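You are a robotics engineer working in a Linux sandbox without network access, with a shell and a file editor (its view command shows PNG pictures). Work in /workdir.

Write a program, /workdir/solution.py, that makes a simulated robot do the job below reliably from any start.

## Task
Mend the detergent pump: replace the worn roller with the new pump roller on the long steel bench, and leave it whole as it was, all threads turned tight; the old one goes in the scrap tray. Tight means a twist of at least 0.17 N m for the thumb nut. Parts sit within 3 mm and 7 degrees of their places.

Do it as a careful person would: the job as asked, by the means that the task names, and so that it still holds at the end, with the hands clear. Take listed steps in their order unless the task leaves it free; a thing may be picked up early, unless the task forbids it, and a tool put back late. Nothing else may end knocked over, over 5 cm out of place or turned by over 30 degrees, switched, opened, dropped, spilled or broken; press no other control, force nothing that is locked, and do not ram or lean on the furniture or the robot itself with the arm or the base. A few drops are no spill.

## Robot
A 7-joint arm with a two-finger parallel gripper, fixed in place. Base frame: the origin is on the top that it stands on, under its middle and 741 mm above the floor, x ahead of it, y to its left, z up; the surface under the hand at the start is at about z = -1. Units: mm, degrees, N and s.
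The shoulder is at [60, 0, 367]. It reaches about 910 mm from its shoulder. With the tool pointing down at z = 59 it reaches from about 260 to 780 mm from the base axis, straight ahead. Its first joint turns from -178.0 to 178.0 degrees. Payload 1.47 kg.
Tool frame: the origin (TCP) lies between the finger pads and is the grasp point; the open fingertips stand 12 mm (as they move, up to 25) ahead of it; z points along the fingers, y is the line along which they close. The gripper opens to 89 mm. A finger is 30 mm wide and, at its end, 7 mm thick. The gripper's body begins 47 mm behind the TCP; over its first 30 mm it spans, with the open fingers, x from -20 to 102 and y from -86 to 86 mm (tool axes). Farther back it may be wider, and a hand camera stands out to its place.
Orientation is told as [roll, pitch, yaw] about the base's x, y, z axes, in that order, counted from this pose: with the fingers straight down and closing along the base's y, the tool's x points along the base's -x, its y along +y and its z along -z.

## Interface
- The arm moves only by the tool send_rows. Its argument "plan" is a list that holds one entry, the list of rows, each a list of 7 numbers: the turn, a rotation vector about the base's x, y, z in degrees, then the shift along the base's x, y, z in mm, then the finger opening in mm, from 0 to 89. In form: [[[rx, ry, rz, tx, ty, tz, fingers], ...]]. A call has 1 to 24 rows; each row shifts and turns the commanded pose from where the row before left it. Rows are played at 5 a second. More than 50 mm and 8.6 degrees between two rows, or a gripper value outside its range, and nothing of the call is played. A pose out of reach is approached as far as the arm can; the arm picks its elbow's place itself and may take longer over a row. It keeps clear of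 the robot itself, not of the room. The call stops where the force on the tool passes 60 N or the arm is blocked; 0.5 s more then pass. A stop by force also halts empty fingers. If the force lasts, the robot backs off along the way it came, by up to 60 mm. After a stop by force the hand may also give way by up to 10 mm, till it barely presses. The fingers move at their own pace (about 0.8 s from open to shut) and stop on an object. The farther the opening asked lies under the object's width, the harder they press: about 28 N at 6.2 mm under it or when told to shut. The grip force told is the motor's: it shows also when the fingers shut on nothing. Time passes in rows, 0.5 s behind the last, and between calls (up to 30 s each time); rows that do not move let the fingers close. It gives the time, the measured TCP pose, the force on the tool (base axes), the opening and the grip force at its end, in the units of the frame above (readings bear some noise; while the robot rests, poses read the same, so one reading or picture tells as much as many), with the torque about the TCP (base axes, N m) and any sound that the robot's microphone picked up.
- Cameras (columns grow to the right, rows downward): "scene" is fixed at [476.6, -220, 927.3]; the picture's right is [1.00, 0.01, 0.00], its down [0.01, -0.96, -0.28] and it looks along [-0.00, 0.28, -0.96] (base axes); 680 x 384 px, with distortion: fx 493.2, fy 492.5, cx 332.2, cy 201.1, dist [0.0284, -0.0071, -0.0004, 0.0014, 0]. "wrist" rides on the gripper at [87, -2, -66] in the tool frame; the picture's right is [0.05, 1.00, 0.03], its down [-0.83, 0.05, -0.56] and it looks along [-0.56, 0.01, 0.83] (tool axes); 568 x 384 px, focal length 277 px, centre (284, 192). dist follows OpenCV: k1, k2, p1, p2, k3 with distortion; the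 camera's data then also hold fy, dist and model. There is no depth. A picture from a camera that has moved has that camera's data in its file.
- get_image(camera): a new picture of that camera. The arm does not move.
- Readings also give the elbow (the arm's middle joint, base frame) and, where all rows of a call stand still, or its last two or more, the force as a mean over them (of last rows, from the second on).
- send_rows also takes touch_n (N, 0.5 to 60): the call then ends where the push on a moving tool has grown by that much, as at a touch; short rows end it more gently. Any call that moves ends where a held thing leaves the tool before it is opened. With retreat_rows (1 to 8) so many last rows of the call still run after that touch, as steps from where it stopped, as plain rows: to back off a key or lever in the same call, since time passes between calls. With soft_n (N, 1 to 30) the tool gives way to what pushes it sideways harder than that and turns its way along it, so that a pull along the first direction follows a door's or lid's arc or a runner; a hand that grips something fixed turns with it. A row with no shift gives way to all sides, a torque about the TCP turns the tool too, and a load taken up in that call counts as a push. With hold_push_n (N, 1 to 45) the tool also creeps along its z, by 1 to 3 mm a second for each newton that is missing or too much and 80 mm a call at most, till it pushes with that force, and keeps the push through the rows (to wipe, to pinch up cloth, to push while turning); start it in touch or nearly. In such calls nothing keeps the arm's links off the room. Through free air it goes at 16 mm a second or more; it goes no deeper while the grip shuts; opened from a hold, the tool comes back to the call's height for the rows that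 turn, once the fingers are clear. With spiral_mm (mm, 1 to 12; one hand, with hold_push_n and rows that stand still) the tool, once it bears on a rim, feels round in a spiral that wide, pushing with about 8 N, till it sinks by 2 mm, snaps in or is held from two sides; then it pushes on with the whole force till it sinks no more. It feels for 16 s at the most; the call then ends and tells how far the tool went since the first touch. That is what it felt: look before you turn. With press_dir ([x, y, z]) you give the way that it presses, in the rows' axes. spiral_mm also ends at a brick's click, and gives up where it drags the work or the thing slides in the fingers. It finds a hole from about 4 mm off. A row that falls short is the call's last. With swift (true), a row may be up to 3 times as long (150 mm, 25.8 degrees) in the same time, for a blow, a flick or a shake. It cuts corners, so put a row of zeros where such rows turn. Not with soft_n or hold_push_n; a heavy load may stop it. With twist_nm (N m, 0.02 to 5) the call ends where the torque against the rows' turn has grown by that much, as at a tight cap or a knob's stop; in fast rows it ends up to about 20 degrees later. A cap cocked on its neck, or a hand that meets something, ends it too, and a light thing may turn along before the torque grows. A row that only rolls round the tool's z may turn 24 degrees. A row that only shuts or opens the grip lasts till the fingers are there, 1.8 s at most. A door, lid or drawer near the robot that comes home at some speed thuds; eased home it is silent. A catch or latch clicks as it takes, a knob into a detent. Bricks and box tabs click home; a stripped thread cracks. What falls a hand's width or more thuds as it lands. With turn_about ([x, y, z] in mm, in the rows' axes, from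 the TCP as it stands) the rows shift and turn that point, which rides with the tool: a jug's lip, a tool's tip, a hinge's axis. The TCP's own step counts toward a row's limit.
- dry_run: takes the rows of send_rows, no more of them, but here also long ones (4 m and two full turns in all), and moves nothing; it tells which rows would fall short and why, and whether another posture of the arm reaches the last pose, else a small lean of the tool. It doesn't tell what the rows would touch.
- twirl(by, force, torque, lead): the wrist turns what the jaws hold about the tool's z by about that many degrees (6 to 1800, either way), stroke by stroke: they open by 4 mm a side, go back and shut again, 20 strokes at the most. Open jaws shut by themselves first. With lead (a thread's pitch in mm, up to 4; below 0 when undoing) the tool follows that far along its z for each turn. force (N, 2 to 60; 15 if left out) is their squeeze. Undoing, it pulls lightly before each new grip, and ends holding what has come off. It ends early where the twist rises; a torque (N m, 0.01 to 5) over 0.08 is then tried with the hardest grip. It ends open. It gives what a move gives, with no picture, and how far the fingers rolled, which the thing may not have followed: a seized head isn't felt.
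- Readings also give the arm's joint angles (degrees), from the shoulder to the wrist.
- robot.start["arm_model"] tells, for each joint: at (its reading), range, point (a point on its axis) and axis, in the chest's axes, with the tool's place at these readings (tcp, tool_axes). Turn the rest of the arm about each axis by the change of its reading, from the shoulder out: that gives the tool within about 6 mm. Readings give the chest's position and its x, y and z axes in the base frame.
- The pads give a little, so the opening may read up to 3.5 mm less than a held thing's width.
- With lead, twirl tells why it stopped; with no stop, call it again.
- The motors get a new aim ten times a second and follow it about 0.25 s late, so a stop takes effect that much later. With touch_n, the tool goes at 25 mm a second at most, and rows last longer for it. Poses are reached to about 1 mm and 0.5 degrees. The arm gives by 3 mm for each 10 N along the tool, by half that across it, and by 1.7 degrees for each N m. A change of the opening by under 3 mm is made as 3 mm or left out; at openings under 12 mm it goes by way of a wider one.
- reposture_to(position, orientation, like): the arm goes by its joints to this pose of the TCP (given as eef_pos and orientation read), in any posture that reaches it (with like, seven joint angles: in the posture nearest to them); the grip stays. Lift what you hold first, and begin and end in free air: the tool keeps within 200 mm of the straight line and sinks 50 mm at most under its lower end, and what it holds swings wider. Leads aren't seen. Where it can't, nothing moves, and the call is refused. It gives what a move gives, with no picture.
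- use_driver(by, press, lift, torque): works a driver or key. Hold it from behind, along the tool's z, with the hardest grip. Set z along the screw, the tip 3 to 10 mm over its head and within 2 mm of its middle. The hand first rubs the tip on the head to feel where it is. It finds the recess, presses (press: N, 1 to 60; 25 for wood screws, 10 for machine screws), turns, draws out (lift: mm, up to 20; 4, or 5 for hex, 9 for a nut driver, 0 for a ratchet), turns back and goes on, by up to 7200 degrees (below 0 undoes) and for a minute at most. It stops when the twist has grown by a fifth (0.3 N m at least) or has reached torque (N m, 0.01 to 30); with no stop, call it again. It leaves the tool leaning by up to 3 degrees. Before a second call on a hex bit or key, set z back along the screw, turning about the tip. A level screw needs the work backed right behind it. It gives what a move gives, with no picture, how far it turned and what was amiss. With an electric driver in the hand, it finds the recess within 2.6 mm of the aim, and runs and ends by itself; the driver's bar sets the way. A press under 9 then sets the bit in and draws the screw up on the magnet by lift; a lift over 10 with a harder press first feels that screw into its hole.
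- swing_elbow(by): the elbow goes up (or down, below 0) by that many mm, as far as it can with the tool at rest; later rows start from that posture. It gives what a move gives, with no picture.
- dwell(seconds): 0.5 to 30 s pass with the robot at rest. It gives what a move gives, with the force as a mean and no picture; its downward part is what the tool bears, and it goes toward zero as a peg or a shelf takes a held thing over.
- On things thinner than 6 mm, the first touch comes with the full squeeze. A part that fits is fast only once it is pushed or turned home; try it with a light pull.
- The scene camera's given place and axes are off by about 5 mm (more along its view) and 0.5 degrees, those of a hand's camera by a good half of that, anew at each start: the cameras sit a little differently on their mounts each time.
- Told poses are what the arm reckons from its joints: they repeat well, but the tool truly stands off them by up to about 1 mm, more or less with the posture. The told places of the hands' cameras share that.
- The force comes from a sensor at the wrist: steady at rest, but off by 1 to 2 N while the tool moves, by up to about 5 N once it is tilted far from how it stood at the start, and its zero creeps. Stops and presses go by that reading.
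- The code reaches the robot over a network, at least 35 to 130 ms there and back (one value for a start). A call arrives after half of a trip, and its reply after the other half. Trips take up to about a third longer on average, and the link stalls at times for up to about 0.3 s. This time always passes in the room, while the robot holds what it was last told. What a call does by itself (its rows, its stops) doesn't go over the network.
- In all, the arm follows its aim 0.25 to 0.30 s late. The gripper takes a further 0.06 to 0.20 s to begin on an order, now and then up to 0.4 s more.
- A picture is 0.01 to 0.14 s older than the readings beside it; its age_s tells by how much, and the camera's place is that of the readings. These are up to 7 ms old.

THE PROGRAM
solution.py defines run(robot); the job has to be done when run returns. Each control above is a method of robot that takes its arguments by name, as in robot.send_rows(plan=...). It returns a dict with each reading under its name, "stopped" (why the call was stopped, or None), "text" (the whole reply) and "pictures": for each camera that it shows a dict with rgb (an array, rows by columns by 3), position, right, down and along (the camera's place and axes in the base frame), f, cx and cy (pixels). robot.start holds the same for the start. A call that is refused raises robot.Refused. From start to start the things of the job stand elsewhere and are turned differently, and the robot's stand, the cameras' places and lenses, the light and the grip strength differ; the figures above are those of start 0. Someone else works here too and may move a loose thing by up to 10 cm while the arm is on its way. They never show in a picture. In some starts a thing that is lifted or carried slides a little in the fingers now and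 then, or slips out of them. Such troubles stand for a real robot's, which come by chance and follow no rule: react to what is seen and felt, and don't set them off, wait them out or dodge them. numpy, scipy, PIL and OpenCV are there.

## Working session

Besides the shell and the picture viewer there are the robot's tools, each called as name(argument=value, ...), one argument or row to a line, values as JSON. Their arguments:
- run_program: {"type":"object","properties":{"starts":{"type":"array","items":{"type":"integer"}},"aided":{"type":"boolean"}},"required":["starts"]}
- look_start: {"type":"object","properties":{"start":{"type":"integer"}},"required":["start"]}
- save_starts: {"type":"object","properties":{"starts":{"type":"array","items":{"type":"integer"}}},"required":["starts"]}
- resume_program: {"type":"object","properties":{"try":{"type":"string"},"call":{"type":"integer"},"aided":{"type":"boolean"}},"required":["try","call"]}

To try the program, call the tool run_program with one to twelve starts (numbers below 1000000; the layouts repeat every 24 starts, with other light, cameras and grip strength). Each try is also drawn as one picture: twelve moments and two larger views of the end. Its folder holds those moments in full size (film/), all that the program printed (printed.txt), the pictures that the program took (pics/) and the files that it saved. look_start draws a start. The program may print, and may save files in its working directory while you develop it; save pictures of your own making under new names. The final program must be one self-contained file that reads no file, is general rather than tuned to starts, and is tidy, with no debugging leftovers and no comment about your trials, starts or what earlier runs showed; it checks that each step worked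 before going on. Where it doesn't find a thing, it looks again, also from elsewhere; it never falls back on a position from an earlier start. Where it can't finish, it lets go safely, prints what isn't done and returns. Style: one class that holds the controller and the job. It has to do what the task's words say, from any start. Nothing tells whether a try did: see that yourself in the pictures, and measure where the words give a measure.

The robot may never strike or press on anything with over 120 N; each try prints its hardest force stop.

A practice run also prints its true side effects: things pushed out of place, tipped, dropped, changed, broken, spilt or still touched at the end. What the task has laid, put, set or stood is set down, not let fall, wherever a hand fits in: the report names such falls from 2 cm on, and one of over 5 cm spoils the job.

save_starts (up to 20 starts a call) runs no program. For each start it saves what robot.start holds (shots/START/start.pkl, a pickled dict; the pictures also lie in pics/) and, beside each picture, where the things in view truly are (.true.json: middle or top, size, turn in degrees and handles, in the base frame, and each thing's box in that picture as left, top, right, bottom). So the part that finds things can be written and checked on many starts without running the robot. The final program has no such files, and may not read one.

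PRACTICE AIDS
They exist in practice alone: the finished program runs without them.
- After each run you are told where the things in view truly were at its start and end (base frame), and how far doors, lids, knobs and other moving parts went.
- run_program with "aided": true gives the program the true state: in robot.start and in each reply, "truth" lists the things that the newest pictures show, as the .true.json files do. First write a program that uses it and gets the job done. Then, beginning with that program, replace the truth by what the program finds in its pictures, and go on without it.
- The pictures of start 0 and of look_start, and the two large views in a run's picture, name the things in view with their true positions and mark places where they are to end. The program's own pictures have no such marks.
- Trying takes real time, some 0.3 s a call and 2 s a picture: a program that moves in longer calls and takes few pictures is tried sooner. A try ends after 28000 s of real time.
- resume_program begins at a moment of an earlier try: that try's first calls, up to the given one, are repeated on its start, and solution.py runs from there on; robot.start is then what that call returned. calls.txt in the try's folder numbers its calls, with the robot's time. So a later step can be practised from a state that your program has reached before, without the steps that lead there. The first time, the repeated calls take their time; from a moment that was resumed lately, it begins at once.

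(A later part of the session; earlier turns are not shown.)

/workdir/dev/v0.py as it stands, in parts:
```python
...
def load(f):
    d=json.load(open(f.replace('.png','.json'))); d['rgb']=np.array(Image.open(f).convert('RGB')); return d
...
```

```bash
cd /workdir && ls -la . dev runs && cat dev/p0_head.py dev/p1_camera.py dev/p2_edges.py dev/p3_models.py
```

```text
.:
total 60
drwxr-xr-x  7 agent agent  4096 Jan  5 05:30 .
drwxr-xr-x 22 root  root   4096 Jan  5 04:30 ..
drwxr-xr-x  2 agent agent  4096 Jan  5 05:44 dev
drwxr-xr-x  2 agent agent  4096 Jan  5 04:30 pics
drwxr-xr-x 19 agent agent  4096 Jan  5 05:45 runs
drwxr-xr-x 42 agent agent  4096 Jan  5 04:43 shots
-rw-r--r--  1 agent agent 25524 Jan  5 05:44 solution.py
drwxr-xr-x  3 agent agent  4096 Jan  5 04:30 start0

dev:
total 12576
drwxr-xr-x 2 agent agent    4096 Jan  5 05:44 .
drwxr-xr-x 7 agent agent    4096 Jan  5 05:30 ..
-rw-r--r-- 1 agent agent 1277610 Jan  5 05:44 a.png
-rw-r--r-- 1 agent agent 2535872 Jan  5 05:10 b.png
-rw-r--r-- 1 agent agent    1963 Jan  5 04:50 base.py
-rw-r--r-- 1 agent agent     497 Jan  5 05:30 crop.py
-rw-r--r-- 1 agent agent    2581 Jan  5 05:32 geo.py
-rw-r--r-- 1 agent agent    1337 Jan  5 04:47 lay.py
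-rw-r--r-- 1 agent agent    1063 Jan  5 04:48 lay2.py
-rw-r--r-- 1 agent agent     180 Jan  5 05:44 log.py
-rw-r--r-- 1 agent agent 2213808 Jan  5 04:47 m0.png
-rw-r--r-- 1 agent agent 2232028 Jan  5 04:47 m1.png
-rw-r--r-- 1 agent agent 2291011 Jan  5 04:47 m2.png
-rw-r--r-- 1 agent agent 2232652 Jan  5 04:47 m3.png
-rw-r--r-- 1 agent agent     563 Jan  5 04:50 mont.py
-rw-r--r-- 1 agent agent    1333 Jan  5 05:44 p0_head.py
-rw-r--r-- 1 agent agent    3494 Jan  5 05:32 p1_camera.py
-rw-r--r-- 1 agent agent    7116 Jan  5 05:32 p2_edges.py
-rw-r--r-- 1 agent agent    1730 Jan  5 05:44 p3_models.py
-rw-r--r-- 1 agent agent    2616 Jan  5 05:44 p4_find.py
-rw-r--r-- 1 agent agent    5332 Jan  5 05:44 p6_arm.py
-rw-r--r-- 1 agent agent    3656 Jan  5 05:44 p7_pump.py
-rw-r--r-- 1 agent agent     579 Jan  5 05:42 t_scene.py
-rw-r--r-- 1 agent agent     634 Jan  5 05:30 v0.py

runs:
total 76
drwxr-xr-x 19 agent agent 4096 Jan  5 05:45 .
drwxr-xr-x  7 agent agent 4096 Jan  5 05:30 ..
drwxr-xr-x  4 agent agent 4096 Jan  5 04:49 003_start0
drwxr-xr-x  4 agent agent 4096 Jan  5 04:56 004_start0
drwxr-xr-x  4 agent agent 4096 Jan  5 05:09 005_start0
drwxr-xr-x  4 agent agent 4096 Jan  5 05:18 006_start1
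drwxr-xr-x  4 agent agent 4096 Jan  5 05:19 006_start2
drwxr-xr-x  4 agent agent 4096 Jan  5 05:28 007_start2
drwxr-xr-x  4 agent agent 4096 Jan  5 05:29 007_start7
drwxr-xr-x  4 agent agent 4096 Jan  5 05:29 007_start8
drwxr-xr-x  4 agent agent 4096 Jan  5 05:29 007_start9
drwxr-xr-x  4 agent agent 4096 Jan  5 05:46 008_start1
drwxr-xr-x  4 agent agent 4096 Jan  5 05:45 008_start15
drwxr-xr-x  4 agent agent 4096 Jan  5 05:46 008_start18
drwxr-xr-x  4 agent agent 4096 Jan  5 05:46 008_start20
drwxr-xr-x  4 agent agent 4096 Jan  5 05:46 008_start21
drwxr-xr-x  4 agent agent 4096 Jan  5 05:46 008_start28
drwxr-xr-x  4 agent agent 4096 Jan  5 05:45 008_start33
drwxr-xr-x  4 agent agent 4096 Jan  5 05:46 008_start5
"""Replaces the worn roller of the detergent pump.

The pump is opened (thumb nuts, cover, retainer), the worn roller goes to the scrap tray, the
new one onto its pin, and the pump is closed and tightened. Parts are found by fitting their
outlines to the hand camera's pictures. Units: mm, degrees, N, N m.
"""
import cv2
import numpy as np
from scipy import ndimage
from scipy.spatial.transform import Rotation as Rot

UP = np.array([0.0, 0.0, 1.0])
FINGERS_DOWN = np.diag([-1.0, 1.0, -1.0])
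LIGHT, BLUE = 0, 1

# The pump at its nominal size, from the bench under its rotor; x runs through the studs.
BASE_LOW, BASE_HIGH = (-74.6, -63.0, -10.0), (74.6, 55.4, 43.0)
WELL_RADIUS, WELL_TOP = 39.6, 52.3
STUD_X, STUD_TOP = 59.6, 100.5
POST_RADIUS, POST_TOP = 7.6, 88.8
PIN_CIRCLE, PIN_ANGLES, PIN_TOP = 23.1, (90.0, 210.0, 330.0), 75.0
COVER_RADIUS, COVER_HEIGHT, KNOB_RADIUS, KNOB_HEIGHT = 47.5, 67.2, 9.55, 15.6
NUT_RADIUS, NUT_HEAD, NUT_HEIGHT, NUT_BORE = 12.3, 11.6, 19.4, 3.3
HUB_RADIUS, HUB_HEIGHT, RETAINER_HEIGHT, EYE_RADIUS, EYE_BORE = 7.65, 11.7, 16.2, 7.2, 3.7
ROLLER_RADIUS, ROLLER_HEIGHT, ROLLER_BORE = 9.7, 23.2, 3.7
NUT_TOP, KNOB_TOP, HUB_TOP, ROLLER_TOP = 113.4, 109.7, 85.4, 69.2
TRAY_HALF, TRAY_HEIGHT, TRAY_FLOOR = (40.0, 45.0), 28.0, 4.0

BENCH_GUESS = -5.0
HIGH = 335.0
REACH = (300.0, 700.0)
WRIST_RANGE = 150.0


# ---------------------------------------------------------------- geometry and cameras

def rz(deg):
    c, s = np.cos(np.radians(deg)), np.sin(np.radians(deg))
    return np.array([[c, -s, 0.0], [s, c, 0.0], [0.0, 0.0, 1.0]])


def rotation(vector):
    return Rot.from_rotvec(np.asarray(vector, float), degrees=True).as_matrix()


def wrap(deg, period=360.0):
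    return (deg + period / 2) % period - period / 2


def bearing(v):
    return float(np.degrees(np.arctan2(v[1], v[0])))


def unit(v):
    return v / np.maximum(np.linalg.norm(v, axis=-1, keepdims=True), 1e-9)


def apart(a, b):
    """Distance between two points as seen from above."""
    return float(np.hypot(a[0] - b[0], a[1] - b[1]))


def upright(heading):
    """Tool axes with the fingers down and the camera's side towards this heading."""
    return rz(heading + 180) @ FINGERS_DOWN


def make_view(picture, fix=None):
    """A picture with its camera and the channels in which edges are sought."""
    rgb = cv2.GaussianBlur(np.asarray(picture["rgb"], np.float32), (0, 0), 0.6)
    axes = np.array([picture["right"], picture["down"], picture["along"]], float)
    view = {
        "rgb": rgb,
        "channels": np.dstack([rgb.mean(2), rgb[..., 2] - rgb[..., 0]]),
        "told": (np.array(picture["position"], float), axes),
        "focal": np.array([picture["f"], picture.get("fy", picture["f"])], float),
        "centre": np.array([picture["cx"], picture["cy"]], float) - 0.5,
        "dist": picture.get("dist"),
        "hidden": np.zeros(rgb.shape[:2], np.uint8),
    }
    return corrected(view, np.zeros(6) if fix is None else fix)


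def corrected(view, fix):
    """The view with its camera shifted by fix[:3] and turned by fix[3:], in camera axes."""
    eye, axes = view["told"]
    return dict(view, eye=eye + axes.T @ fix[:3], axes=rotation(fix[3:]) @ axes)


def project(view, points):
    q = (np.asarray(points, float) - view["eye"]) @ view["axes"].T
    xy = np.clip(q[..., :2] / np.maximum(q[..., 2:], 1e-3), -2.0, 2.0)
    if view["dist"] is not None:
        k1, k2, p1, p2, k3 = view["dist"]
        x, y = xy[..., 0], xy[..., 1]
        r2 = np.minimum(x * x + y * y, 1.5)
        gain = 1 + r2 * (k1 + r2 * (k2 + r2 * k3))
        xy = np.stack([x * gain + 2 * p1 * x * y + p2 * (r2 + 2 * x * x),
                       y * gain + 2 * p2 * x * y + p1 * (r2 + 2 * y * y)], -1)
    return xy * view["focal"] + view["centre"]


def on_plane(view, pixel, z):
    """Roughly where a pixel's ray meets the level z."""
    ray = np.append((np.asarray(pixel, float) - view["centre"]) / view["focal"], 1.0) @ view["axes"]
    return view["eye"] + ray * (z - view["eye"][2]) / min(ray[2], -1e-3)


def sample(image, pixels, outside=0.0):
    flat = np.asarray(pixels, np.float32).reshape(-1, 2)
    grid = np.pad(flat, ((0, -len(flat) % 1024), (0, 0))).reshape(-1, 1024, 2)
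    values = cv2.remap(image, grid, None, cv2.INTER_LINEAR, borderValue=(outside,) * 4)
    return values.reshape(-1, *image.shape[2:])[:len(flat)].reshape(pixels.shape[:-1] + image.shape[2:])


def in_sight(view, pixels, border=3):
    size = np.array(view["rgb"].shape[1::-1])
    inside = np.all((pixels > border) & (pixels < size - 1 - border), -1)
    return inside & (sample(view["hidden"], pixels) == 0)


def ground_grid(centre, half, step, z):
    ticks = np.arange(-half, half + step / 2, step)
    x, y = np.meshgrid(centre[0] + ticks, centre[1] + ticks)
    return np.dstack([x, y, np.full(x.shape, float(z))])


# ---------------------------------------------------------------- outlines and their fit
# An outline has a row for each edge point: place, tangent, outward direction, channel,
# polarity (1: the channel is higher inside, -1: lower, 0: either) and whether it shows.

def edge_rows(place, tangent, outward, channel, polarity, shows=True):
    rows = np.empty((len(place), 12))
    rows[:, 0:3], rows[:, 3:6], rows[:, 6:9] = place, tangent, outward
    rows[:, 9], rows[:, 10], rows[:, 11] = channel, polarity, shows
    return rows


def rim(centre, radius, channel, polarity, count=32):
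    angle = np.arange(count) * 2 * np.pi / count
    c, s, zero = np.cos(angle), np.sin(angle), np.zeros(count)
    outward = np.stack([c, s, zero], 1)
    return edge_rows(centre + radius * outward, np.stack([-s, c, zero], 1), outward, channel, polarity)


def flanks(top, radius, height, eye, channel, polarity, count=6):
    towards = (eye - top)[:2]
    spread = np.arccos(min(1.0, radius / max(np.hypot(*towards), 1e-6)))
    angle = np.repeat(np.arctan2(towards[1], towards[0]) + np.array([-spread, spread]), count)
    outward = np.stack([np.cos(angle), np.sin(angle), 0 * angle], 1)
    drop = np.tile(np.linspace(0.1, 0.9, count), 2)[:, None] * height * UP
    return edge_rows(top + radius * outward - drop, UP, outward, channel, polarity, spread > 1.1)


def drum(top, radius, height, eye, channel, polarity, foot=True):
    """A standing cylinder: its top rim, its flanks and the near side of its foot."""
    top = np.asarray(top, float)
    upper = rim(top, radius, channel, polarity)
    facing = np.sum(unit(eye - upper[:, :3]) * upper[:, 6:9], 1)
    near = facing > 0.12
    upper[near, 9:11] = LIGHT, 1
    upper[:, 11] = near | (facing < 0.0)
    lower = rim(top - height * UP, radius, channel, polarity)
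    lower[:, 11] = near & foot
    return np.vstack([upper, lower, flanks(top, radius, height, eye, channel, polarity)])


def slab(low, high, fillet, eye, channel, polarity, count=16):
    """The silhouette of a box with rounded edges, without its lower edges."""
    low, high = np.array(low, float) + fillet, np.array(high, float) - fillet
    rows = []
    for along in range(3):
        a, b = (along + 1) % 3, (along + 2) % 3
        for side_a, side_b in ((1, 1), (1, -1), (-1, 1), (-1, -1)):
            side = np.zeros(3)
            side[a], side[b] = side_a, side_b
            if side[2] < 0:
                continue
            place = np.tile(np.where(side > 0, high, low), (count if along < 2 else count // 3, 1))
            place[:, along] = np.linspace(low[along] + 1, high[along] - 1, len(place))
            sight = place[0] - eye
            outward = np.zeros(3)
            outward[a], outward[b] = -sight[b], sight[a]
            outward = unit(outward * np.sign(outward @ side))
            shows = outward[a] * side_a > 0 and outward[b] * side_b > 0
            rows.append(edge_rows(place + fillet * outward, np.eye(3)[along], outward, channel, polarity, shows))
    return np.vstack(rows)


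def placed(model, view, origin, axes, scale):
    """A model's outline in the base frame, as that view would see it."""
    rows = model(axes.T @ (view["eye"] - origin) / scale)
    rows[:, :9] = (rows[:, :9].reshape(-1, 3) @ axes.T).reshape(-1, 9)
    rows[:, :3] = origin + scale * rows[:, :3]
    return rows


def image_normals(view, rows):
    pixels = project(view, rows[:, :3])
    tangent = unit(project(view, rows[:, :3] + 0.1 * rows[:, 3:6]) - pixels)
    normal = tangent[:, ::-1] * [1, -1]
    outward = project(view, rows[:, :3] + 0.1 * rows[:, 6:9]) - pixels
    return pixels, normal * np.where(np.sum(normal * outward, 1) < 0, -1, 1)[:, None]


def edge_strength(view, rows, pixels, normal):
    """The step of each row's channel across the edge, and the step that counts as a clear one."""
    inner = sample(view["channels"], pixels - 0.8 * normal)
    outer = sample(view["channels"], pixels + 0.8 * normal)
    step = np.where(rows[:, 9] == LIGHT, (inner - outer)[..., 0], (inner - outer)[..., 1])
    step = np.where(rows[:, 10] == 0, np.abs(step), step * rows[:, 10])
    return step, 2.5 + 0.02 * (inner + outer)[..., 0]


def match_edges(view, rows, span):
    """For each row the nearby edge in the picture (span in pixels), its normal and a weight."""
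    pixels, normal = image_normals(view, rows)
    offsets = np.arange(-span - 0.5, span + 0.6, 0.5)
    step, clear = edge_strength(view, rows, pixels + offsets[:, None, None] * normal, normal)
    peak = (step[1:-1] >= step[:-2]) & (step[1:-1] >= step[2:])
    merit = np.sqrt(np.maximum(step / clear, 0))[1:-1] * peak
    best = np.argmax(merit * np.exp(-0.5 * (offsets[1:-1, None] / (0.7 * span)) ** 2), 0)
    index = np.arange(len(rows))
    before, here, after = (step[best + k, index] for k in range(3))
    shift = np.clip(0.5 * (after - before) / np.maximum(2 * here - before - after, 1e-6), -1, 1)
    found = pixels + (offsets[best + 1] + 0.5 * shift)[:, None] * normal
    visible = (rows[:, 11] > 0) & in_sight(view, pixels)
    weight = np.clip(merit[best, index] ** 2 - 0.5, 0, 1) * visible * in_sight(view, found)
    return found, normal, weight, visible


def fit(scene, guess, spread, spans=(6, 3, 2), prior=None):
    """Fits the parameters of scene(x), a list of (view, outline), to the pictures' edges.

    Returns them, and for each outline the share of its visible points that lie on an edge.
    """
    x = np.array(guess, float)
    prior = x.copy() if prior is None else np.asarray(prior, float)
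    spread = np.asarray(spread, float)

    def misses(at):
        pixels = np.vstack([project(view, rows[:, :3]) for view, rows in scene(at)])
        return np.sum((pixels - found) * normal, 1)

    for span in spans:
        matches = [match_edges(view, rows, span) for view, rows in scene(x)]
        found, normal, weight, visible = (np.concatenate(part) for part in zip(*matches))
        miss = misses(x)
        slope = np.stack([(misses(x + 1e-3 * step) - miss) / 1e-3 for step in np.diag(spread)], 1)
        change = np.zeros(len(x))
        for tolerance in np.geomspace(0.6 * span, 0.2 * span, 8):
            trust = weight / (1 + ((miss + slope @ change) / tolerance) ** 2) ** 2
            change = -np.linalg.solve(slope.T @ (trust[:, None] * slope) + np.eye(len(x)),
                                      slope.T @ (trust * miss) + (x - prior) / spread)
        x += change * spread
    cuts = np.cumsum([len(match[2]) for match in matches])[:-1]
    good = np.split(weight * (np.abs(misses(x)) < 1.0), cuts)
    return x, [g.sum() / max(v.sum(), 12) for g, v in zip(good, np.split(visible, cuts))]


def edge_scores(view, rows, shifts):
    """How well the outline lies on edges when it is moved by each of these shifts."""
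    rows = rows[rows[:, 11] > 0]
    normal = image_normals(view, rows)[1]
    pixels = project(view, rows[:, :3] + shifts[:, None])
    step, clear = edge_strength(view, rows, pixels, 1.4 * normal)
    seen = in_sight(view, pixels)
    return np.sum(np.tanh(step / (2 * clear)) * seen, 1) / np.maximum(seen.sum(1), 0.6 * len(rows))


# ---------------------------------------------------------------- the things' outlines
# A loose part has its origin in the middle of its top face.

def moved(model, origin):
    def outline(eye):
        rows = model(eye - origin)
        rows[:, :3] += origin
        return rows
    return outline


def base_outline(eye):
    rows = slab(BASE_LOW, BASE_HIGH, 4.2, eye, BLUE, 1)
    rows[rows[:, 2] < 8, 11] = 0
    return np.vstack([rows, rim(WELL_TOP * UP, WELL_RADIUS, BLUE, -1)])


def posts_outline(eye):
    return np.vstack([flanks(np.array([x, 0, POST_TOP - 8]), POST_RADIUS, 36, eye, LIGHT, -1)
                      for x in (-STUD_X, STUD_X)])


def nut_outline(eye):
    return np.vstack([drum(0 * UP, NUT_RADIUS, NUT_HEAD, eye, LIGHT, -1), rim(0 * UP, NUT_BORE, LIGHT, -1, 16)])


def knob_outline(eye):
    return drum(0 * UP, KNOB_RADIUS, KNOB_HEIGHT, eye, LIGHT, -1)


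def fingertip(opening):
    """How far the fingertips stand ahead of the TCP."""
    return float(np.interp(opening, (0, 18, 30, 45, 65, 89), (24.3, 24.9, 24.6, 23.2, 19.5, 12.0)))


def finger_mask(view, position, axes, opening):
    mask = np.zeros(view["rgb"].shape[:2], np.uint8)
    tip, inner = fingertip(opening), opening / 2
    blocks = (((15.5, inner, inner + 8, tip + 1), (15.5, inner, inner + 15, tip - 45)),
              ((16, inner + 8, inner + 26, tip - 38), (20, 14, inner + 45, -70)))
    for side in (-1, 1):
        for block in blocks:
            corners = np.array([(sx * x, side * y, z) for x, *ys, z in block for y in ys for sx in (-1, 1)])
            pixels = np.round(project(view, position + corners @ axes.T)).astype(np.int32)
            cv2.fillConvexPoly(mask, cv2.convexHull(pixels), 255)
    return mask
```

```bash
cd /workdir && cat dev/p4_find.py dev/p6_arm.py dev/p7_pump.py dev/log.py; tail -30 solution.py
```

```text
# ---------------------------------------------------------------- finding things by colour

def colour_maps(view):
    """How blue, red, orange and black each pixel is (0 to 1), with the colour cast taken out."""
    log = np.log(view["rgb"] + 5.0)
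    light = log.mean(2)
    plain = (light > np.percentile(light, 35)) & (np.ptp(log, axis=2) < 0.45)
    log -= np.median(log[plain] if plain.sum() > 500 else log.reshape(-1, 3), axis=0)
    r, g, b = np.moveaxis(log, 2, 0)

    def ramp(value, low, high):
        return np.clip((value - low) / (high - low), 0, 1)

    return {
        "blue": ramp(b - r, 0.35, 0.65),
        "red": ramp(r - g, 0.55, 0.8) * ramp((g - b) - 0.45 * (r - g), 0.15, 0.0),
        "orange": ramp(r - b, 0.45, 0.8) * ramp(r - g, 0.3, 0.45) * ramp((g - b) - 0.3 * (r - g), -0.1, 0.05),
        "black": ramp(log.max(2), -0.4, -0.8) * ramp(np.ptp(log, axis=2), 0.6, 0.35),
    }


def pump_candidates(view, centre, half):
    """Rough places of the pump in a picture from afar: (score, origin, yaw), the best first."""
    colours, step = colour_maps(view), 5.0

    def layer(name, z):
        return sample(colours[name], project(view, ground_grid(centre, half, step, z)))

    grid = ground_grid(centre, half, step, BENCH_GUESS)
    top = layer("blue", BENCH_GUESS + BASE_HIGH[2])
    around = np.minimum(top, layer("blue", BENCH_GUESS))
    black = cv2.dilate(cv2.blur(layer("black", BENCH_GUESS + NUT_TOP - 6), (3, 3)), np.ones((2, 2)))
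    tray = cv2.dilate(cv2.blur(layer("red", BENCH_GUESS + 15), (13, 13)), np.ones((41, 41)))
    cells = ground_grid((0, 0), 170, step, 0)
    yaws, scores = np.arange(0, 360, 7.5), []
    for yaw in yaws:
        x, y, _ = np.moveaxis(cells @ rz(yaw), 2, 0)
        beyond = np.maximum(np.abs(x) - BASE_HIGH[0], np.maximum(y - BASE_HIGH[1], BASE_LOW[1] - y))
        knobs = np.hypot(np.minimum(np.abs(x), np.abs(np.abs(x) - STUD_X)), y) < 6
        terms = ((top, (beyond < -2) & (np.hypot(x, y) > 46), 1.0), (top, np.hypot(x, y) < 30, -0.3),
                 (around, (beyond > 4) & (beyond < 22), -1.0), (black, knobs, 0.5),
                 (tray, np.hypot(x - 155, y) < 12, 0.25))
        scores.append(sum(cv2.filter2D(image, -1, (gain * mask / mask.sum()).astype(np.float32))
                          for image, mask, gain in terms))
    best, turn = np.max(scores, 0), np.argmax(scores, 0)
    best[np.hypot(grid[..., 0], grid[..., 1]) > 800] = 0
    peaks = np.argwhere((best == ndimage.maximum_filter(best, 25)) & (best > 0.6))
    return sorted(((best[i, j], grid[i, j], yaws[turn[i, j]]) for i, j in peaks), key=lambda c: -c[0])


class PumpRepair:
    """The arm's controller and the job."""

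    def __init__(self, robot):
        self.robot = robot
        self.reading = robot.start
        self.aim, self.aim_axes = self.position, self.axes
        self.jaws = float(robot.start["opening"])
        self.fix = np.zeros(6)
        self.origin, self.yaw, self.scale = None, 0.0, 1.0

    # ------------------------------------------------------------ readings and motion

    @property
    def position(self):
        return np.array(self.reading["eef_pos"], float)

    @property
    def axes(self):
        return Rot.from_euler("xyz", self.reading["orientation"], degrees=True).as_matrix() @ FINGERS_DOWN

    @property
    def heading(self):
        return bearing(self.aim_axes[:, 1]) + 90

    def wrist_angle(self, place, heading):
        """What the last joint would read with the tool there."""
        swing = wrap(bearing(place) - bearing(self.position))
        return wrap(self.reading["joint angles"][6] + swing - (heading - self.heading))

    def play(self, rows, **options):
        """Plays rows of (turn, shift, opening) and tells why they were stopped, if they were."""
        rows = np.array(rows, float)
        for first in range(0, len(rows), 24):
            part = rows[first:first + 24]
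            self.reading = self.robot.send_rows(plan=[part.tolist()], **options)
            self.jaws = float(part[-1, 6])
            travel = part[:, 3:6].sum(0)
            if self.reading["stopped"] or "hold_push_n" in options:
                if "touch_n" in options and not part[:, :3].any():
                    self.aim = self.aim + unit(travel) * (unit(travel) @ (self.position - self.aim))
                else:
                    self.aim, self.aim_axes = self.position, self.axes
                return self.reading["stopped"]
            self.aim = self.aim + travel
            for turn in part[:, :3]:
                self.aim_axes = rotation(turn) @ self.aim_axes
        return None

    def rest(self, count=1, opening=None):
        return [[0, 0, 0, 0, 0, 0, self.jaws if opening is None else opening]] * count

    def line(self, shift, step):
        count = max(1, int(np.ceil(np.linalg.norm(shift) / step)))
        return [[0, 0, 0, *(np.asarray(shift) / count), self.jaws]] * count

    def roll(self, angle, rise=0.0, step=23.5, opening=None):
        """Rows that roll the tool about its own axis, anticlockwise from above."""
        count = max(1, int(np.ceil(abs(angle) / step)))
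        back = -self.aim_axes[:, 2]
        return [[*(back * angle / count), *(back * rise / count), self.jaws if opening is None else opening]] * count

    def go(self, place=None, heading=None, opening=None, lean=0.0, step=40.0):
        """Moves through free air in a straight line; lean tips the tool about its closing axis."""
        place = self.aim if place is None else np.array(place, float)
        heading = self.heading if heading is None else heading
        self.jaws = self.jaws if opening is None else opening
        swing = wrap(bearing(place) - bearing(self.position))
        turn = self.reading["joint angles"][6] + swing - self.wrist_angle(place, heading)
        count = max(1, int(np.ceil(np.linalg.norm(place - self.aim) / step)))
        rows, axes = [], self.aim_axes
        if abs(turn) > 7.5 * count + 8 and axes[2, 2] < -0.9995:
            rolled = turn - np.sign(turn) * 7.5 * count
            rows, turn = self.roll(rolled), turn - rolled
            axes = rotation(-axes[:, 2] * rolled) @ axes
        goal = upright(heading) @ rotation([0, lean, 0])
        tip = Rot.from_matrix((rz(turn) @ axes).T @ goal).as_rotvec(degrees=True)
        count = max(count, int(np.ceil(np.hypot(turn, np.linalg.norm(tip)) / 8.0)))
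        stages = [rz(turn * t) @ axes @ rotation(tip * t) for t in np.linspace(0, 1, count + 1)]
        rows += [[*Rot.from_matrix(b @ a.T).as_rotvec(degrees=True), *((place - self.aim) / count), self.jaws]
                 for a, b in zip(stages, stages[1:])]
        stopped = self.play(rows)
        if np.linalg.norm(self.position - place) > 6:
            self.aim, self.aim_axes = self.position, self.axes
            raise RuntimeError(f"the arm did not get to {np.round(place)}: {stopped}")

    def rise(self, height, step=40.0):
        if self.aim[2] < height:
            self.go([*self.aim[:2], height], step=step)

    def fly(self, place, heading):
        """Goes round the base above everything on the bench, within easy reach."""
        self.rise(HIGH)
        start, turn = bearing(self.aim), wrap(bearing(place) - bearing(self.aim))
        radii = np.hypot(*self.aim[:2]), np.clip(np.hypot(*place[:2]), *REACH)
        legs = int(abs(turn) // 35) + 1
        for leg in range(1, legs + 1):
            point = rz(start + turn * leg / legs) @ [np.interp(leg, (0, legs), radii), 0, HIGH]
            self.go(point, heading if leg == legs else self.heading + turn / legs, step=48.0)

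    def look(self):
        self.play(self.rest())
        view = make_view(self.robot.get_image(camera="wrist")["pictures"]["wrist"], self.fix)
        view["hidden"] = finger_mask(view, self.position, self.axes, self.reading["opening"])
        return view

    def overview(self):
        return make_view(self.robot.get_image(camera="scene")["pictures"]["scene"])

    # ------------------------------------------------------------ the pump and the bench

    def on_pump(self, x, y, z):
        return self.origin + self.scale * rz(self.yaw) @ np.array([x, y, z], float)

    def fit_closed_pump(self, views, spans, calibrate):
        """Fits the pump's place and size, and if asked the hand camera's mounting error."""
        def scene(x):
            models = [base_outline, moved(knob_outline, KNOB_TOP * UP),
                      moved(nut_outline, np.array([STUD_X, 0, NUT_TOP + x[5]])),
                      moved(nut_outline, np.array([-STUD_X, 0, NUT_TOP + x[6]]))]
            return [(view, placed(model, view, x[:3], rz(x[3]), x[4]))
                    for view in (corrected(v, x[7:]) for v in views) for model in models]

        guess = np.array([*self.origin, self.yaw, self.scale, 0.4, 0.4, *self.fix])
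        prior = np.array([*self.origin[:2], BENCH_GUESS, self.yaw, 1.0, 0.4, 0.4, *np.zeros(6)])
        spread = [10, 10, 5, 5, 0.03, 0.6, 0.6, *(np.array([2, 2, 3, 0.3, 0.3, 0.3]) * (1 if calibrate else 1e-3))]
        x, shares = fit(scene, guess, spread, spans, prior)
        self.origin, self.yaw, self.scale, self.fix = x[:3], x[3], x[4], x[7:]
        return float(np.mean(shares))

    def spot_pump(self, place, yaw):
        """Looks at a place from above; true if the pump is there."""
        self.fly(place, yaw)
        view = self.look()
        trials = []
        for _, origin, turn in pump_candidates(view, self.aim, 330)[:2]:
            for flip in (0, 180):
                self.origin, self.yaw, self.scale = origin, turn + flip, 1.0
                share = self.fit_closed_pump([view], (10, 8, 5, 3, 2), calibrate=False)
                trials.append((share, self.origin, self.yaw, self.scale))
        if not trials:
            return False
        log('spot', [round(t[0], 2) for t in trials])
        share, self.origin, self.yaw, self.scale = max(trials, key=lambda trial: trial[0])
        return share > 0.5

    def find_pump(self):
        self.go(opening=89.0)
        view = make_view(self.robot.start["pictures"]["scene"])
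        for azimuth in (0, 40, 80, -40, -80):
            if any(self.spot_pump(origin, yaw) for _, origin, yaw in pump_candidates(view, (0, 0), 800)[:2]):
                return
            if self.spot_pump(rz(azimuth) @ [600, 0, 0], azimuth):
                return
            view = self.overview()
        raise RuntimeError("the pump was not found")

    def survey(self):
        """Looks at the pump and its surroundings from all sides."""
        far = []
        for x, y, heading in ((-110, -170, -95), (70, -190, -65), (130, -60, 0), (70, 70, 65),
                              (0, -110, 90), (-130, 50, 125)):
            self.fly(self.on_pump(x, y, 0), self.yaw + heading)
            far.append(self.look())
        share = self.fit_closed_pump(far, (6, 4, 2), calibrate=True)
        log('far', share, self.origin, self.yaw, self.scale, self.fix)
        self.fly(self.origin, self.heading)
        near = []
        for heading in (125, 55, -25, -100):
            self.go(self.on_pump(0, 0, NUT_TOP + 40), self.yaw + heading)
            near.append(self.look())
        share = self.fit_closed_pump(near + far[::2], (6, 4, 2, 2), calibrate=True)
        log('near', share, self.origin, self.yaw, self.scale, self.fix)
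        self.go(self.on_pump(0, 0, KNOB_TOP) + 33 * UP, self.yaw, opening=0)
        self.play(self.rest())
        self.play(self.line(-18 * UP, 1.5), touch_n=2.5)
        log('touch', self.position - fingertip(0) * UP - self.on_pump(0, 0, KNOB_TOP), self.reading['time'])
        self.rise(200)



def log(*a):
    f = lambda v: np.round(v, 2).tolist() if isinstance(v, (np.ndarray, float)) else v
    with open('log.txt', 'a') as o:
        print(*[f(v) for v in a], file=o)
    def survey(self):
        """Looks at the pump and its surroundings from all sides."""
        far = []
        for x, y, heading in ((-110, -170, -95), (70, -190, -65), (130, -60, 0), (70, 70, 65),
                              (0, -110, 90), (-130, 50, 125)):
            self.fly(self.on_pump(x, y, 0), self.yaw + heading)
            far.append(self.look())
        share = self.fit_closed_pump(far, (6, 4, 2), calibrate=True)
        log('far', share, self.origin, self.yaw, self.scale, self.fix)
        self.fly(self.origin, self.heading)
        near = []
        for heading in (125, 55, -25, -100):
            self.go(self.on_pump(0, 0, NUT_TOP + 40), self.yaw + heading)
            near.append(self.look())
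        share = self.fit_closed_pump(near + far[::2], (6, 4, 2, 2), calibrate=True)
        log('near', share, self.origin, self.yaw, self.scale, self.fix)
        self.go(self.on_pump(0, 0, KNOB_TOP) + 33 * UP, self.yaw, opening=0)
        self.play(self.rest())
        self.play(self.line(-18 * UP, 1.5), touch_n=2.5)
        log('touch', self.position - fingertip(0) * UP - self.on_pump(0, 0, KNOB_TOP), self.reading['time'])
        self.rise(200)



def log(*a):
    f = lambda v: np.round(v, 2).tolist() if isinstance(v, (np.ndarray, float)) else v
    with open('log.txt', 'a') as o:
        print(*[f(v) for v in a], file=o)
def run(robot):
    j=PumpRepair(robot); j.find_pump(); j.survey()
```

```bash
cd /workdir && ls runs/008_start33 runs/008_start33/pics runs/008_start33/film runs/008_start1/pics; cat runs/008_start33/calls.txt | cut -c1-260; cat runs/008_start33/printed.txt | tail -20; cat dev/mont.py dev/v0.py dev/crop.py; nproc; free -g
```

```text
runs/008_start1/pics:
000_scene.json
000_scene.png
000_wrist.json
000_wrist.png
006_wrist.json
006_wrist.png
010_wrist.json
010_wrist.png
013_wrist.json
013_wrist.png
017_wrist.json
017_wrist.png
020_wrist.json
020_wrist.png
024_wrist.json
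024_wrist.png
027_wrist.json
027_wrist.png
032_wrist.json
032_wrist.png
035_wrist.json
035_wrist.png
039_wrist.json
039_wrist.png
042_wrist.json
042_wrist.png

runs/008_start33:
calls.txt
film
film.png
pics
printed.txt
solution.py

runs/008_start33/film:
00_0s.png
01_0s.png
02_0s.png
03_0s.png
04_0s.png
05_0s.png
06_4s.png
07_4s.png
08_4s.png
09_4s.png
10_4s.png
11_4s.png

runs/008_start33/pics:
000_scene.json
000_scene.png
000_wrist.json
000_wrist.png
1 0.8 s send_rows
2 3.5 s send_rows
3 4.4 s send_rows
  File "solution.py", line 555, in run
    j=PumpRepair(robot); j.find_pump(); j.survey()
                         ~~~~~~~~~~~^^
  File "solution.py", line 519, in find_pump
    if any(self.spot_pump(origin, yaw) for _, origin, yaw in pump_candidates(view, (0, 0), 800)[:2]):
       ~~~^^^^^^^^^^^^^^^^^^^^^^^^^^^^^^^^^^^^^^^^^^^^^^^^^^^^^^^^^^^^^^^^^^^^^^^^^^^^^^^^^^^^^^^^^^
  File "solution.py", line 519, in <genexpr>
    if any(self.spot_pump(origin, yaw) for _, origin, yaw in pump_candidates(view, (0, 0), 800)[:2]):
           ~~~~~~~~~~~~~~^^^^^^^^^^^^^
  File "solution.py", line 501, in spot_pump
    self.fly(place, yaw)
    ~~~~~~~~^^^^^^^^^^^^
  File "solution.py", line 467, in fly
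    self.go(point, heading if leg == legs else self.heading + turn / legs, step=48.0)
    ~~~~~~~^^^^^^^^^^^^^^^^^^^^^^^^^^^^^^^^^^^^^^^^^^^^^^^^^^^^^^^^^^^^^^^^^^^^^^^^^^
  File "solution.py", line 453, in go
    raise RuntimeError(f"the arm did not get to {np.round(place)}: {stopped}")
RuntimeError: the arm did not get to [115. 640. 335.]: stopped in row 2: the arm was blocked (arm near the robot's body); the commanded pose is now the measured one
import sys,glob
from PIL import Image,ImageDraw
# mont.py out cols scale files...
out,cols,sc=sys.argv[1],int(sys.argv[2]),float(sys.argv[3]); fs=sys.argv[4:]
ims=[Image.open(f).convert('RGB') for f in fs]
w=int(max(i.width for i in ims)*sc); h=int(max(i.height for i in ims)*sc)
W=Image.new('RGB',(w*cols,h*((len(ims)+cols-1)//cols)))
for k,(f,i) in enumerate(zip(fs,ims)):
    i=i.resize((int(i.width*sc),int(i.height*sc)),Image.LANCZOS); ImageDraw.Draw(i).text((3,3),'/'.join(f.split('/')[-3::2]),fill=(255,0,255)); W.paste(i,(k%cols*w,k//cols*h))
W.save(out)
import numpy as np, cv2, json
from PIL import Image
from scipy.spatial.transform import Rotation as Rot
from scipy.optimize import least_squares
def rz(a): return Rot.from_euler('z',a,degrees=True).as_matrix()
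def load(f):
    d=json.load(open(f.replace('.png','.json'))); d['rgb']=np.array(Image.open(f).convert('RGB')); return d
def cam(d,fix=np.zeros(6)):
    A=np.array([d['right'],d['down'],d['along']],float)
    return np.array(d['position'])+A.T@fix[:3], Rot.from_rotvec(fix[3:],degrees=True).as_matrix()@A
def proj(d,P,fix=np.zeros(6)):
    c,A=cam(d,fix); q=(P-c)@A.T
    return q[...,:2]/q[...,2:]*d['f']+[d['cx'],d['cy']]
import sys
from PIL import Image,ImageDraw
# crop.py out scale file x0 y0 x1 y1 [file x0 y0 x1 y1 ...]
out,sc=sys.argv[1],int(sys.argv[2]); a=sys.argv[3:]; ims=[]
while a:
    f=a[0]; b=[int(v) for v in a[1:5]]; a=a[5:]
    i=Image.open(f).convert('RGB').crop(b); i=i.resize((i.width*sc,i.height*sc),Image.BICUBIC).point(lambda v:255*(v/255)**0.7); ims.append(i)
W=Image.new('RGB',(sum(i.width for i in ims),max(i.height for i in ims))); x=0
for i in ims: W.paste(i,(x,0)); x+=i.width
W.save(out)
2
               total        used        free      shared  buff/cache   available
Mem:               3           0           3           0           0           3
Swap:              0           0           0
```

```bash
cd /workdir && ls shots/0 shots/0/pics; python3 -c "
import json
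d=json.load(open('shots/0/pics/000_scene.true.json'))
print(json.dumps(d)[:3000])
import pickle
s=pickle.load(open('shots/0/start.pkl','rb'))
print(s.keys()); print(s['arm_model'])
"
```

```text
shots/0:
pics
start.pkl

shots/0/pics:
000_scene.json
000_scene.png
000_scene.true.json
000_wrist.json
000_wrist.png
000_wrist.true.json
{"time_s": 0.0, "things": [{"name": "pump roller", "centre": [280.0, 119.0, 10.0], "size": [19.0, 19.0, 23.0], "yaw": 138.0, "tilt": 0, "foot_top_z": [-1.0, 22.0], "box": [227, 162, 239, 174]}, {"name": "pump roller", "centre": [493.0, 58.0, 56.0], "size": [19.0, 19.0, 23.0], "yaw": -22.0, "tilt": 0, "foot_top_z": [44.0, 67.0], "box": [336, 185, 346, 198]}, {"name": "pump roller", "centre": [487.0, 97.0, 56.0], "size": [19.0, 19.0, 23.0], "yaw": -22.0, "tilt": 0, "foot_top_z": [44.0, 67.0], "box": [334, 164, 343, 177]}, {"name": "roller retainer", "centre": [481.0, 81.0, 76.0], "size": [54.0, 48.0, 16.0], "yaw": -22.0, "tilt": 0, "foot_top_z": [67.0, 84.0], "box": [317, 165, 345, 194]}, {"name": "pump cover", "centre": [479.0, 76.0, 75.0], "size": [139.0, 95.0, 68.0], "yaw": -22.0, "tilt": 0, "foot_top_z": [41.0, 108.0], "box": [299, 152, 369, 209]}, {"name": "thumb nut", "centre": [424.0, 98.0, 102.0], "size": [25.0, 25.0, 19.0], "yaw": 1.0, "tilt": 0, "foot_top_z": [92.0, 111.0], "box": [295, 154, 310, 169]}, {"name": "thumb nut", "centre": [534.0, 54.0, 102.0], "size": [25.0, 25.0, 19.0], "yaw": 7.0, "tilt": 0, "foot_top_z": [92.0, 111.0], "box": [357, 178, 372, 193]}, {"name": "worn roller", "centre": [456.0, 73.0, 56.0], "size": [19.0, 19.0, 23.0], "yaw": -22.0, "tilt": 0, "foot_top_z": [44.0, 67.0], "box": [316, 177, 326, 190]}, {"name": "scrap tray", "top": [629.0, 10.0, 3.0], "size": [74.0, 84.0], "yaw": -10.0}]}
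dict_keys(['stopped', 'text', 'time', 'eef_pos', 'orientation', 'wrist_force', 'ft_torque', 'opening', 'grip_force', 'joint angles', 'elbow', 'chest position', 'chest axes', 'pictures', 'arm_model'])
{'at': [-47.01, -12.49, 11.81, 125.19, 2.77, 67.11, 143.47], 'range': [[-175.0, 175.0], [-116.0, 118.0], [-175.0, 175.0], [-3.0, 181.0], [-175.0, 175.0], [-95.0, 178.0], [-175.0, 175.0]], 'point': [[60.0, 0.0, 0.0], [60.0, 0.0, 0.0], [16.8, 46.4, 286.1], [58.8, 17.0, 297.2], [338.7, -185.8, 235.1], [338.7, -185.8, 235.1], [399.7, -231.0, 138.1]], 'axis': [[0.0, 0.0, 1.0], [0.7315, 0.6819, 0.0], [-0.1475, 0.1583, 0.9763], [0.5797, 0.8136, -0.0443], [0.7399, -0.5484, -0.3895], [0.5956, 0.8033, 0.0003], [-0.0003, 0.0006, -1.0]], 'slides': [False, False, False, False, False, False, False], 'tcp': [399.7, -230.9, -11.7], 'tool_axes': [[-1.0, 0.0004, 0.0003], [0.0004, 1.0, 0.0006], [-0.0003, 0.0006, -1.0]]}
```

```bash
cd /workdir && python3 dev/mont.py dev/a.png 2 1 runs/008_start33/film/00_0s.png runs/008_start33/film/11_4s.png runs/008_start33/pics/000_scene.png runs/008_start33/pics/000_wrist.png; python3 -c "
import pickle
for i in list(range(24))+[33]:
    s=pickle.load(open(f'shots/{i}/start.pkl','rb'))
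    print(i,s['eef_pos'],s['orientation'],s['joint angles'],s['elbow'])
"
```

```text
0 [399.6, -230.9, 355.2] [0.0, 0.0, 0.0] [-47.0, -12.5, 11.8, 125.2, 2.8, 67.1, 143.5] [59.2, 17.1, 664.0]
1 [187.1, 421.8, 325.1] [0.0, 0.0, 0.0] [67.2, -5.3, 5.8, 123.1, 0.6, 62.2, -107.3] [65.0, 25.0, 664.0]
2 [-62.9, -511.5, 319.5] [0.0, 0.0, 0.0] [-99.9, 11.1, -4.0, 104.5, 0.8, 64.4, 75.9] [38.0, -105.0, 645.0]
3 [160.3, 374.3, 311.6] [0.0, 0.0, 0.1] [67.9, -14.8, 6.7, 134.9, 2.0, 59.8, -106.7] [45.0, -20.1, 664.1]
4 [32.4, 446.0, 256.9] [0.0, 0.0, -0.1] [85.6, 0.7, 7.9, 128.3, -0.1, 50.9, -86.3] [57.0, 56.2, 658.8]
5 [-112.8, -349.3, 334.2] [0.0, 0.0, 0.1] [-122.4, -15.6, 5.6, 131.8, 1.7, 63.7, 62.2] [79.8, 21.0, 663.0]
6 [24.1, -517.0, 349.0] [0.0, 0.0, 0.0] [-89.9, 8.5, -4.4, 102.9, 0.7, 68.6, 85.5] [55.8, -94.9, 649.1]
7 [249.2, -370.9, 341.3] [0.0, 0.0, 0.0] [-67.0, -10.6, 3.8, 125.9, 0.8, 64.7, 116.4] [61.9, 3.9, 665.1]
8 [220.3, -396.0, 345.2] [0.1, 0.0, 0.0] [-71.6, -8.6, 3.5, 123.3, 0.6, 65.4, 111.5] [65.0, -5.8, 664.9]
9 [364.1, 304.7, 302.2] [0.0, 0.0, 0.0] [38.3, -5.8, 6.6, 127.6, 0.8, 58.2, -135.5] [73.9, 19.0, 664.0]
10 [474.7, 244.9, 280.8] [0.0, 0.0, 0.1] [10.1, 5.4, 21.0, 118.9, -2.3, 56.1, -147.8] [132.0, 32.0, 654.0]
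11 [-50.0, 459.9, 257.4] [0.0, 0.0, 0.0] [97.2, 5.3, 6.4, 122.7, -0.8, 52.0, -76.0] [44.1, 77.9, 654.0]
12 [262.5, 422.9, 341.8] [-0.1, 0.0, 0.0] [58.8, -0.6, 5.6, 115.2, 0.1, 65.5, -115.7] [81.0, 44.9, 661.0]
13 [473.9, 246.0, 263.8] [0.0, 0.0, 0.0] [7.9, 6.8, 23.4, 120.3, -3.4, 53.5, -146.8] [139.0, 32.1, 651.8]
14 [451.3, 285.1, 338.8] [0.0, 0.1, -0.1] [29.0, 2.4, 7.2, 112.2, -0.3, 65.5, -143.6] [112.9, 37.1, 658.0]
15 [-34.4, 487.0, 342.7] [0.0, 0.0, 0.0] [95.4, 4.5, 5.8, 109.1, -0.5, 66.5, -78.7] [47.8, 74.0, 654.9]
16 [251.4, 454.3, 294.5] [0.0, 0.0, -0.1] [61.4, 6.3, 5.9, 114.9, -0.8, 58.8, -112.2] [95.1, 76.0, 653.1]
17 [461.4, 270.2, 292.8] [0.1, -0.1, -0.1] [17.6, 4.8, 16.8, 117.3, -1.6, 58.0, -144.8] [126.0, 37.0, 655.0]
18 [262.9, -421.0, 309.2] [-0.1, 0.0, 0.1] [-64.3, 0.6, 0.1, 119.3, 0.0, 60.0, 115.7] [84.1, -49.9, 659.0]
19 [117.7, 513.5, 328.0] [0.0, 0.0, -0.1] [78.3, 9.0, 5.7, 105.9, -1.0, 65.2, -95.6] [74.9, 96.0, 648.0]
20 [347.3, 316.9, 264.7] [0.0, 0.0, -0.1] [42.0, -3.4, 5.7, 131.6, 0.4, 51.8, -132.4] [82.1, 27.0, 662.9]
21 [273.2, 443.0, 305.6] [0.0, 0.0, 0.0] [58.4, 5.3, 6.1, 114.2, -0.7, 60.5, -115.2] [97.0, 70.0, 653.9]
22 [114.2, -384.7, 277.2] [0.0, -0.1, -0.1] [-87.3, -12.0, 5.1, 138.3, 1.4, 53.7, 96.9] [64.0, 10.1, 665.0]
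23 [428.1, 300.2, 305.4] [0.0, 0.0, 0.0] [32.9, 2.3, 6.4, 117.9, -0.3, 59.8, -140.5] [110.9, 40.0, 657.8]
33 [-204.2, 485.3, 315.8] [0.0, 0.0, 0.0] [102.8, 17.0, 18.1, 98.1, -5.7, 65.8, -57.6] [15.1, 126.9, 632.8]
```

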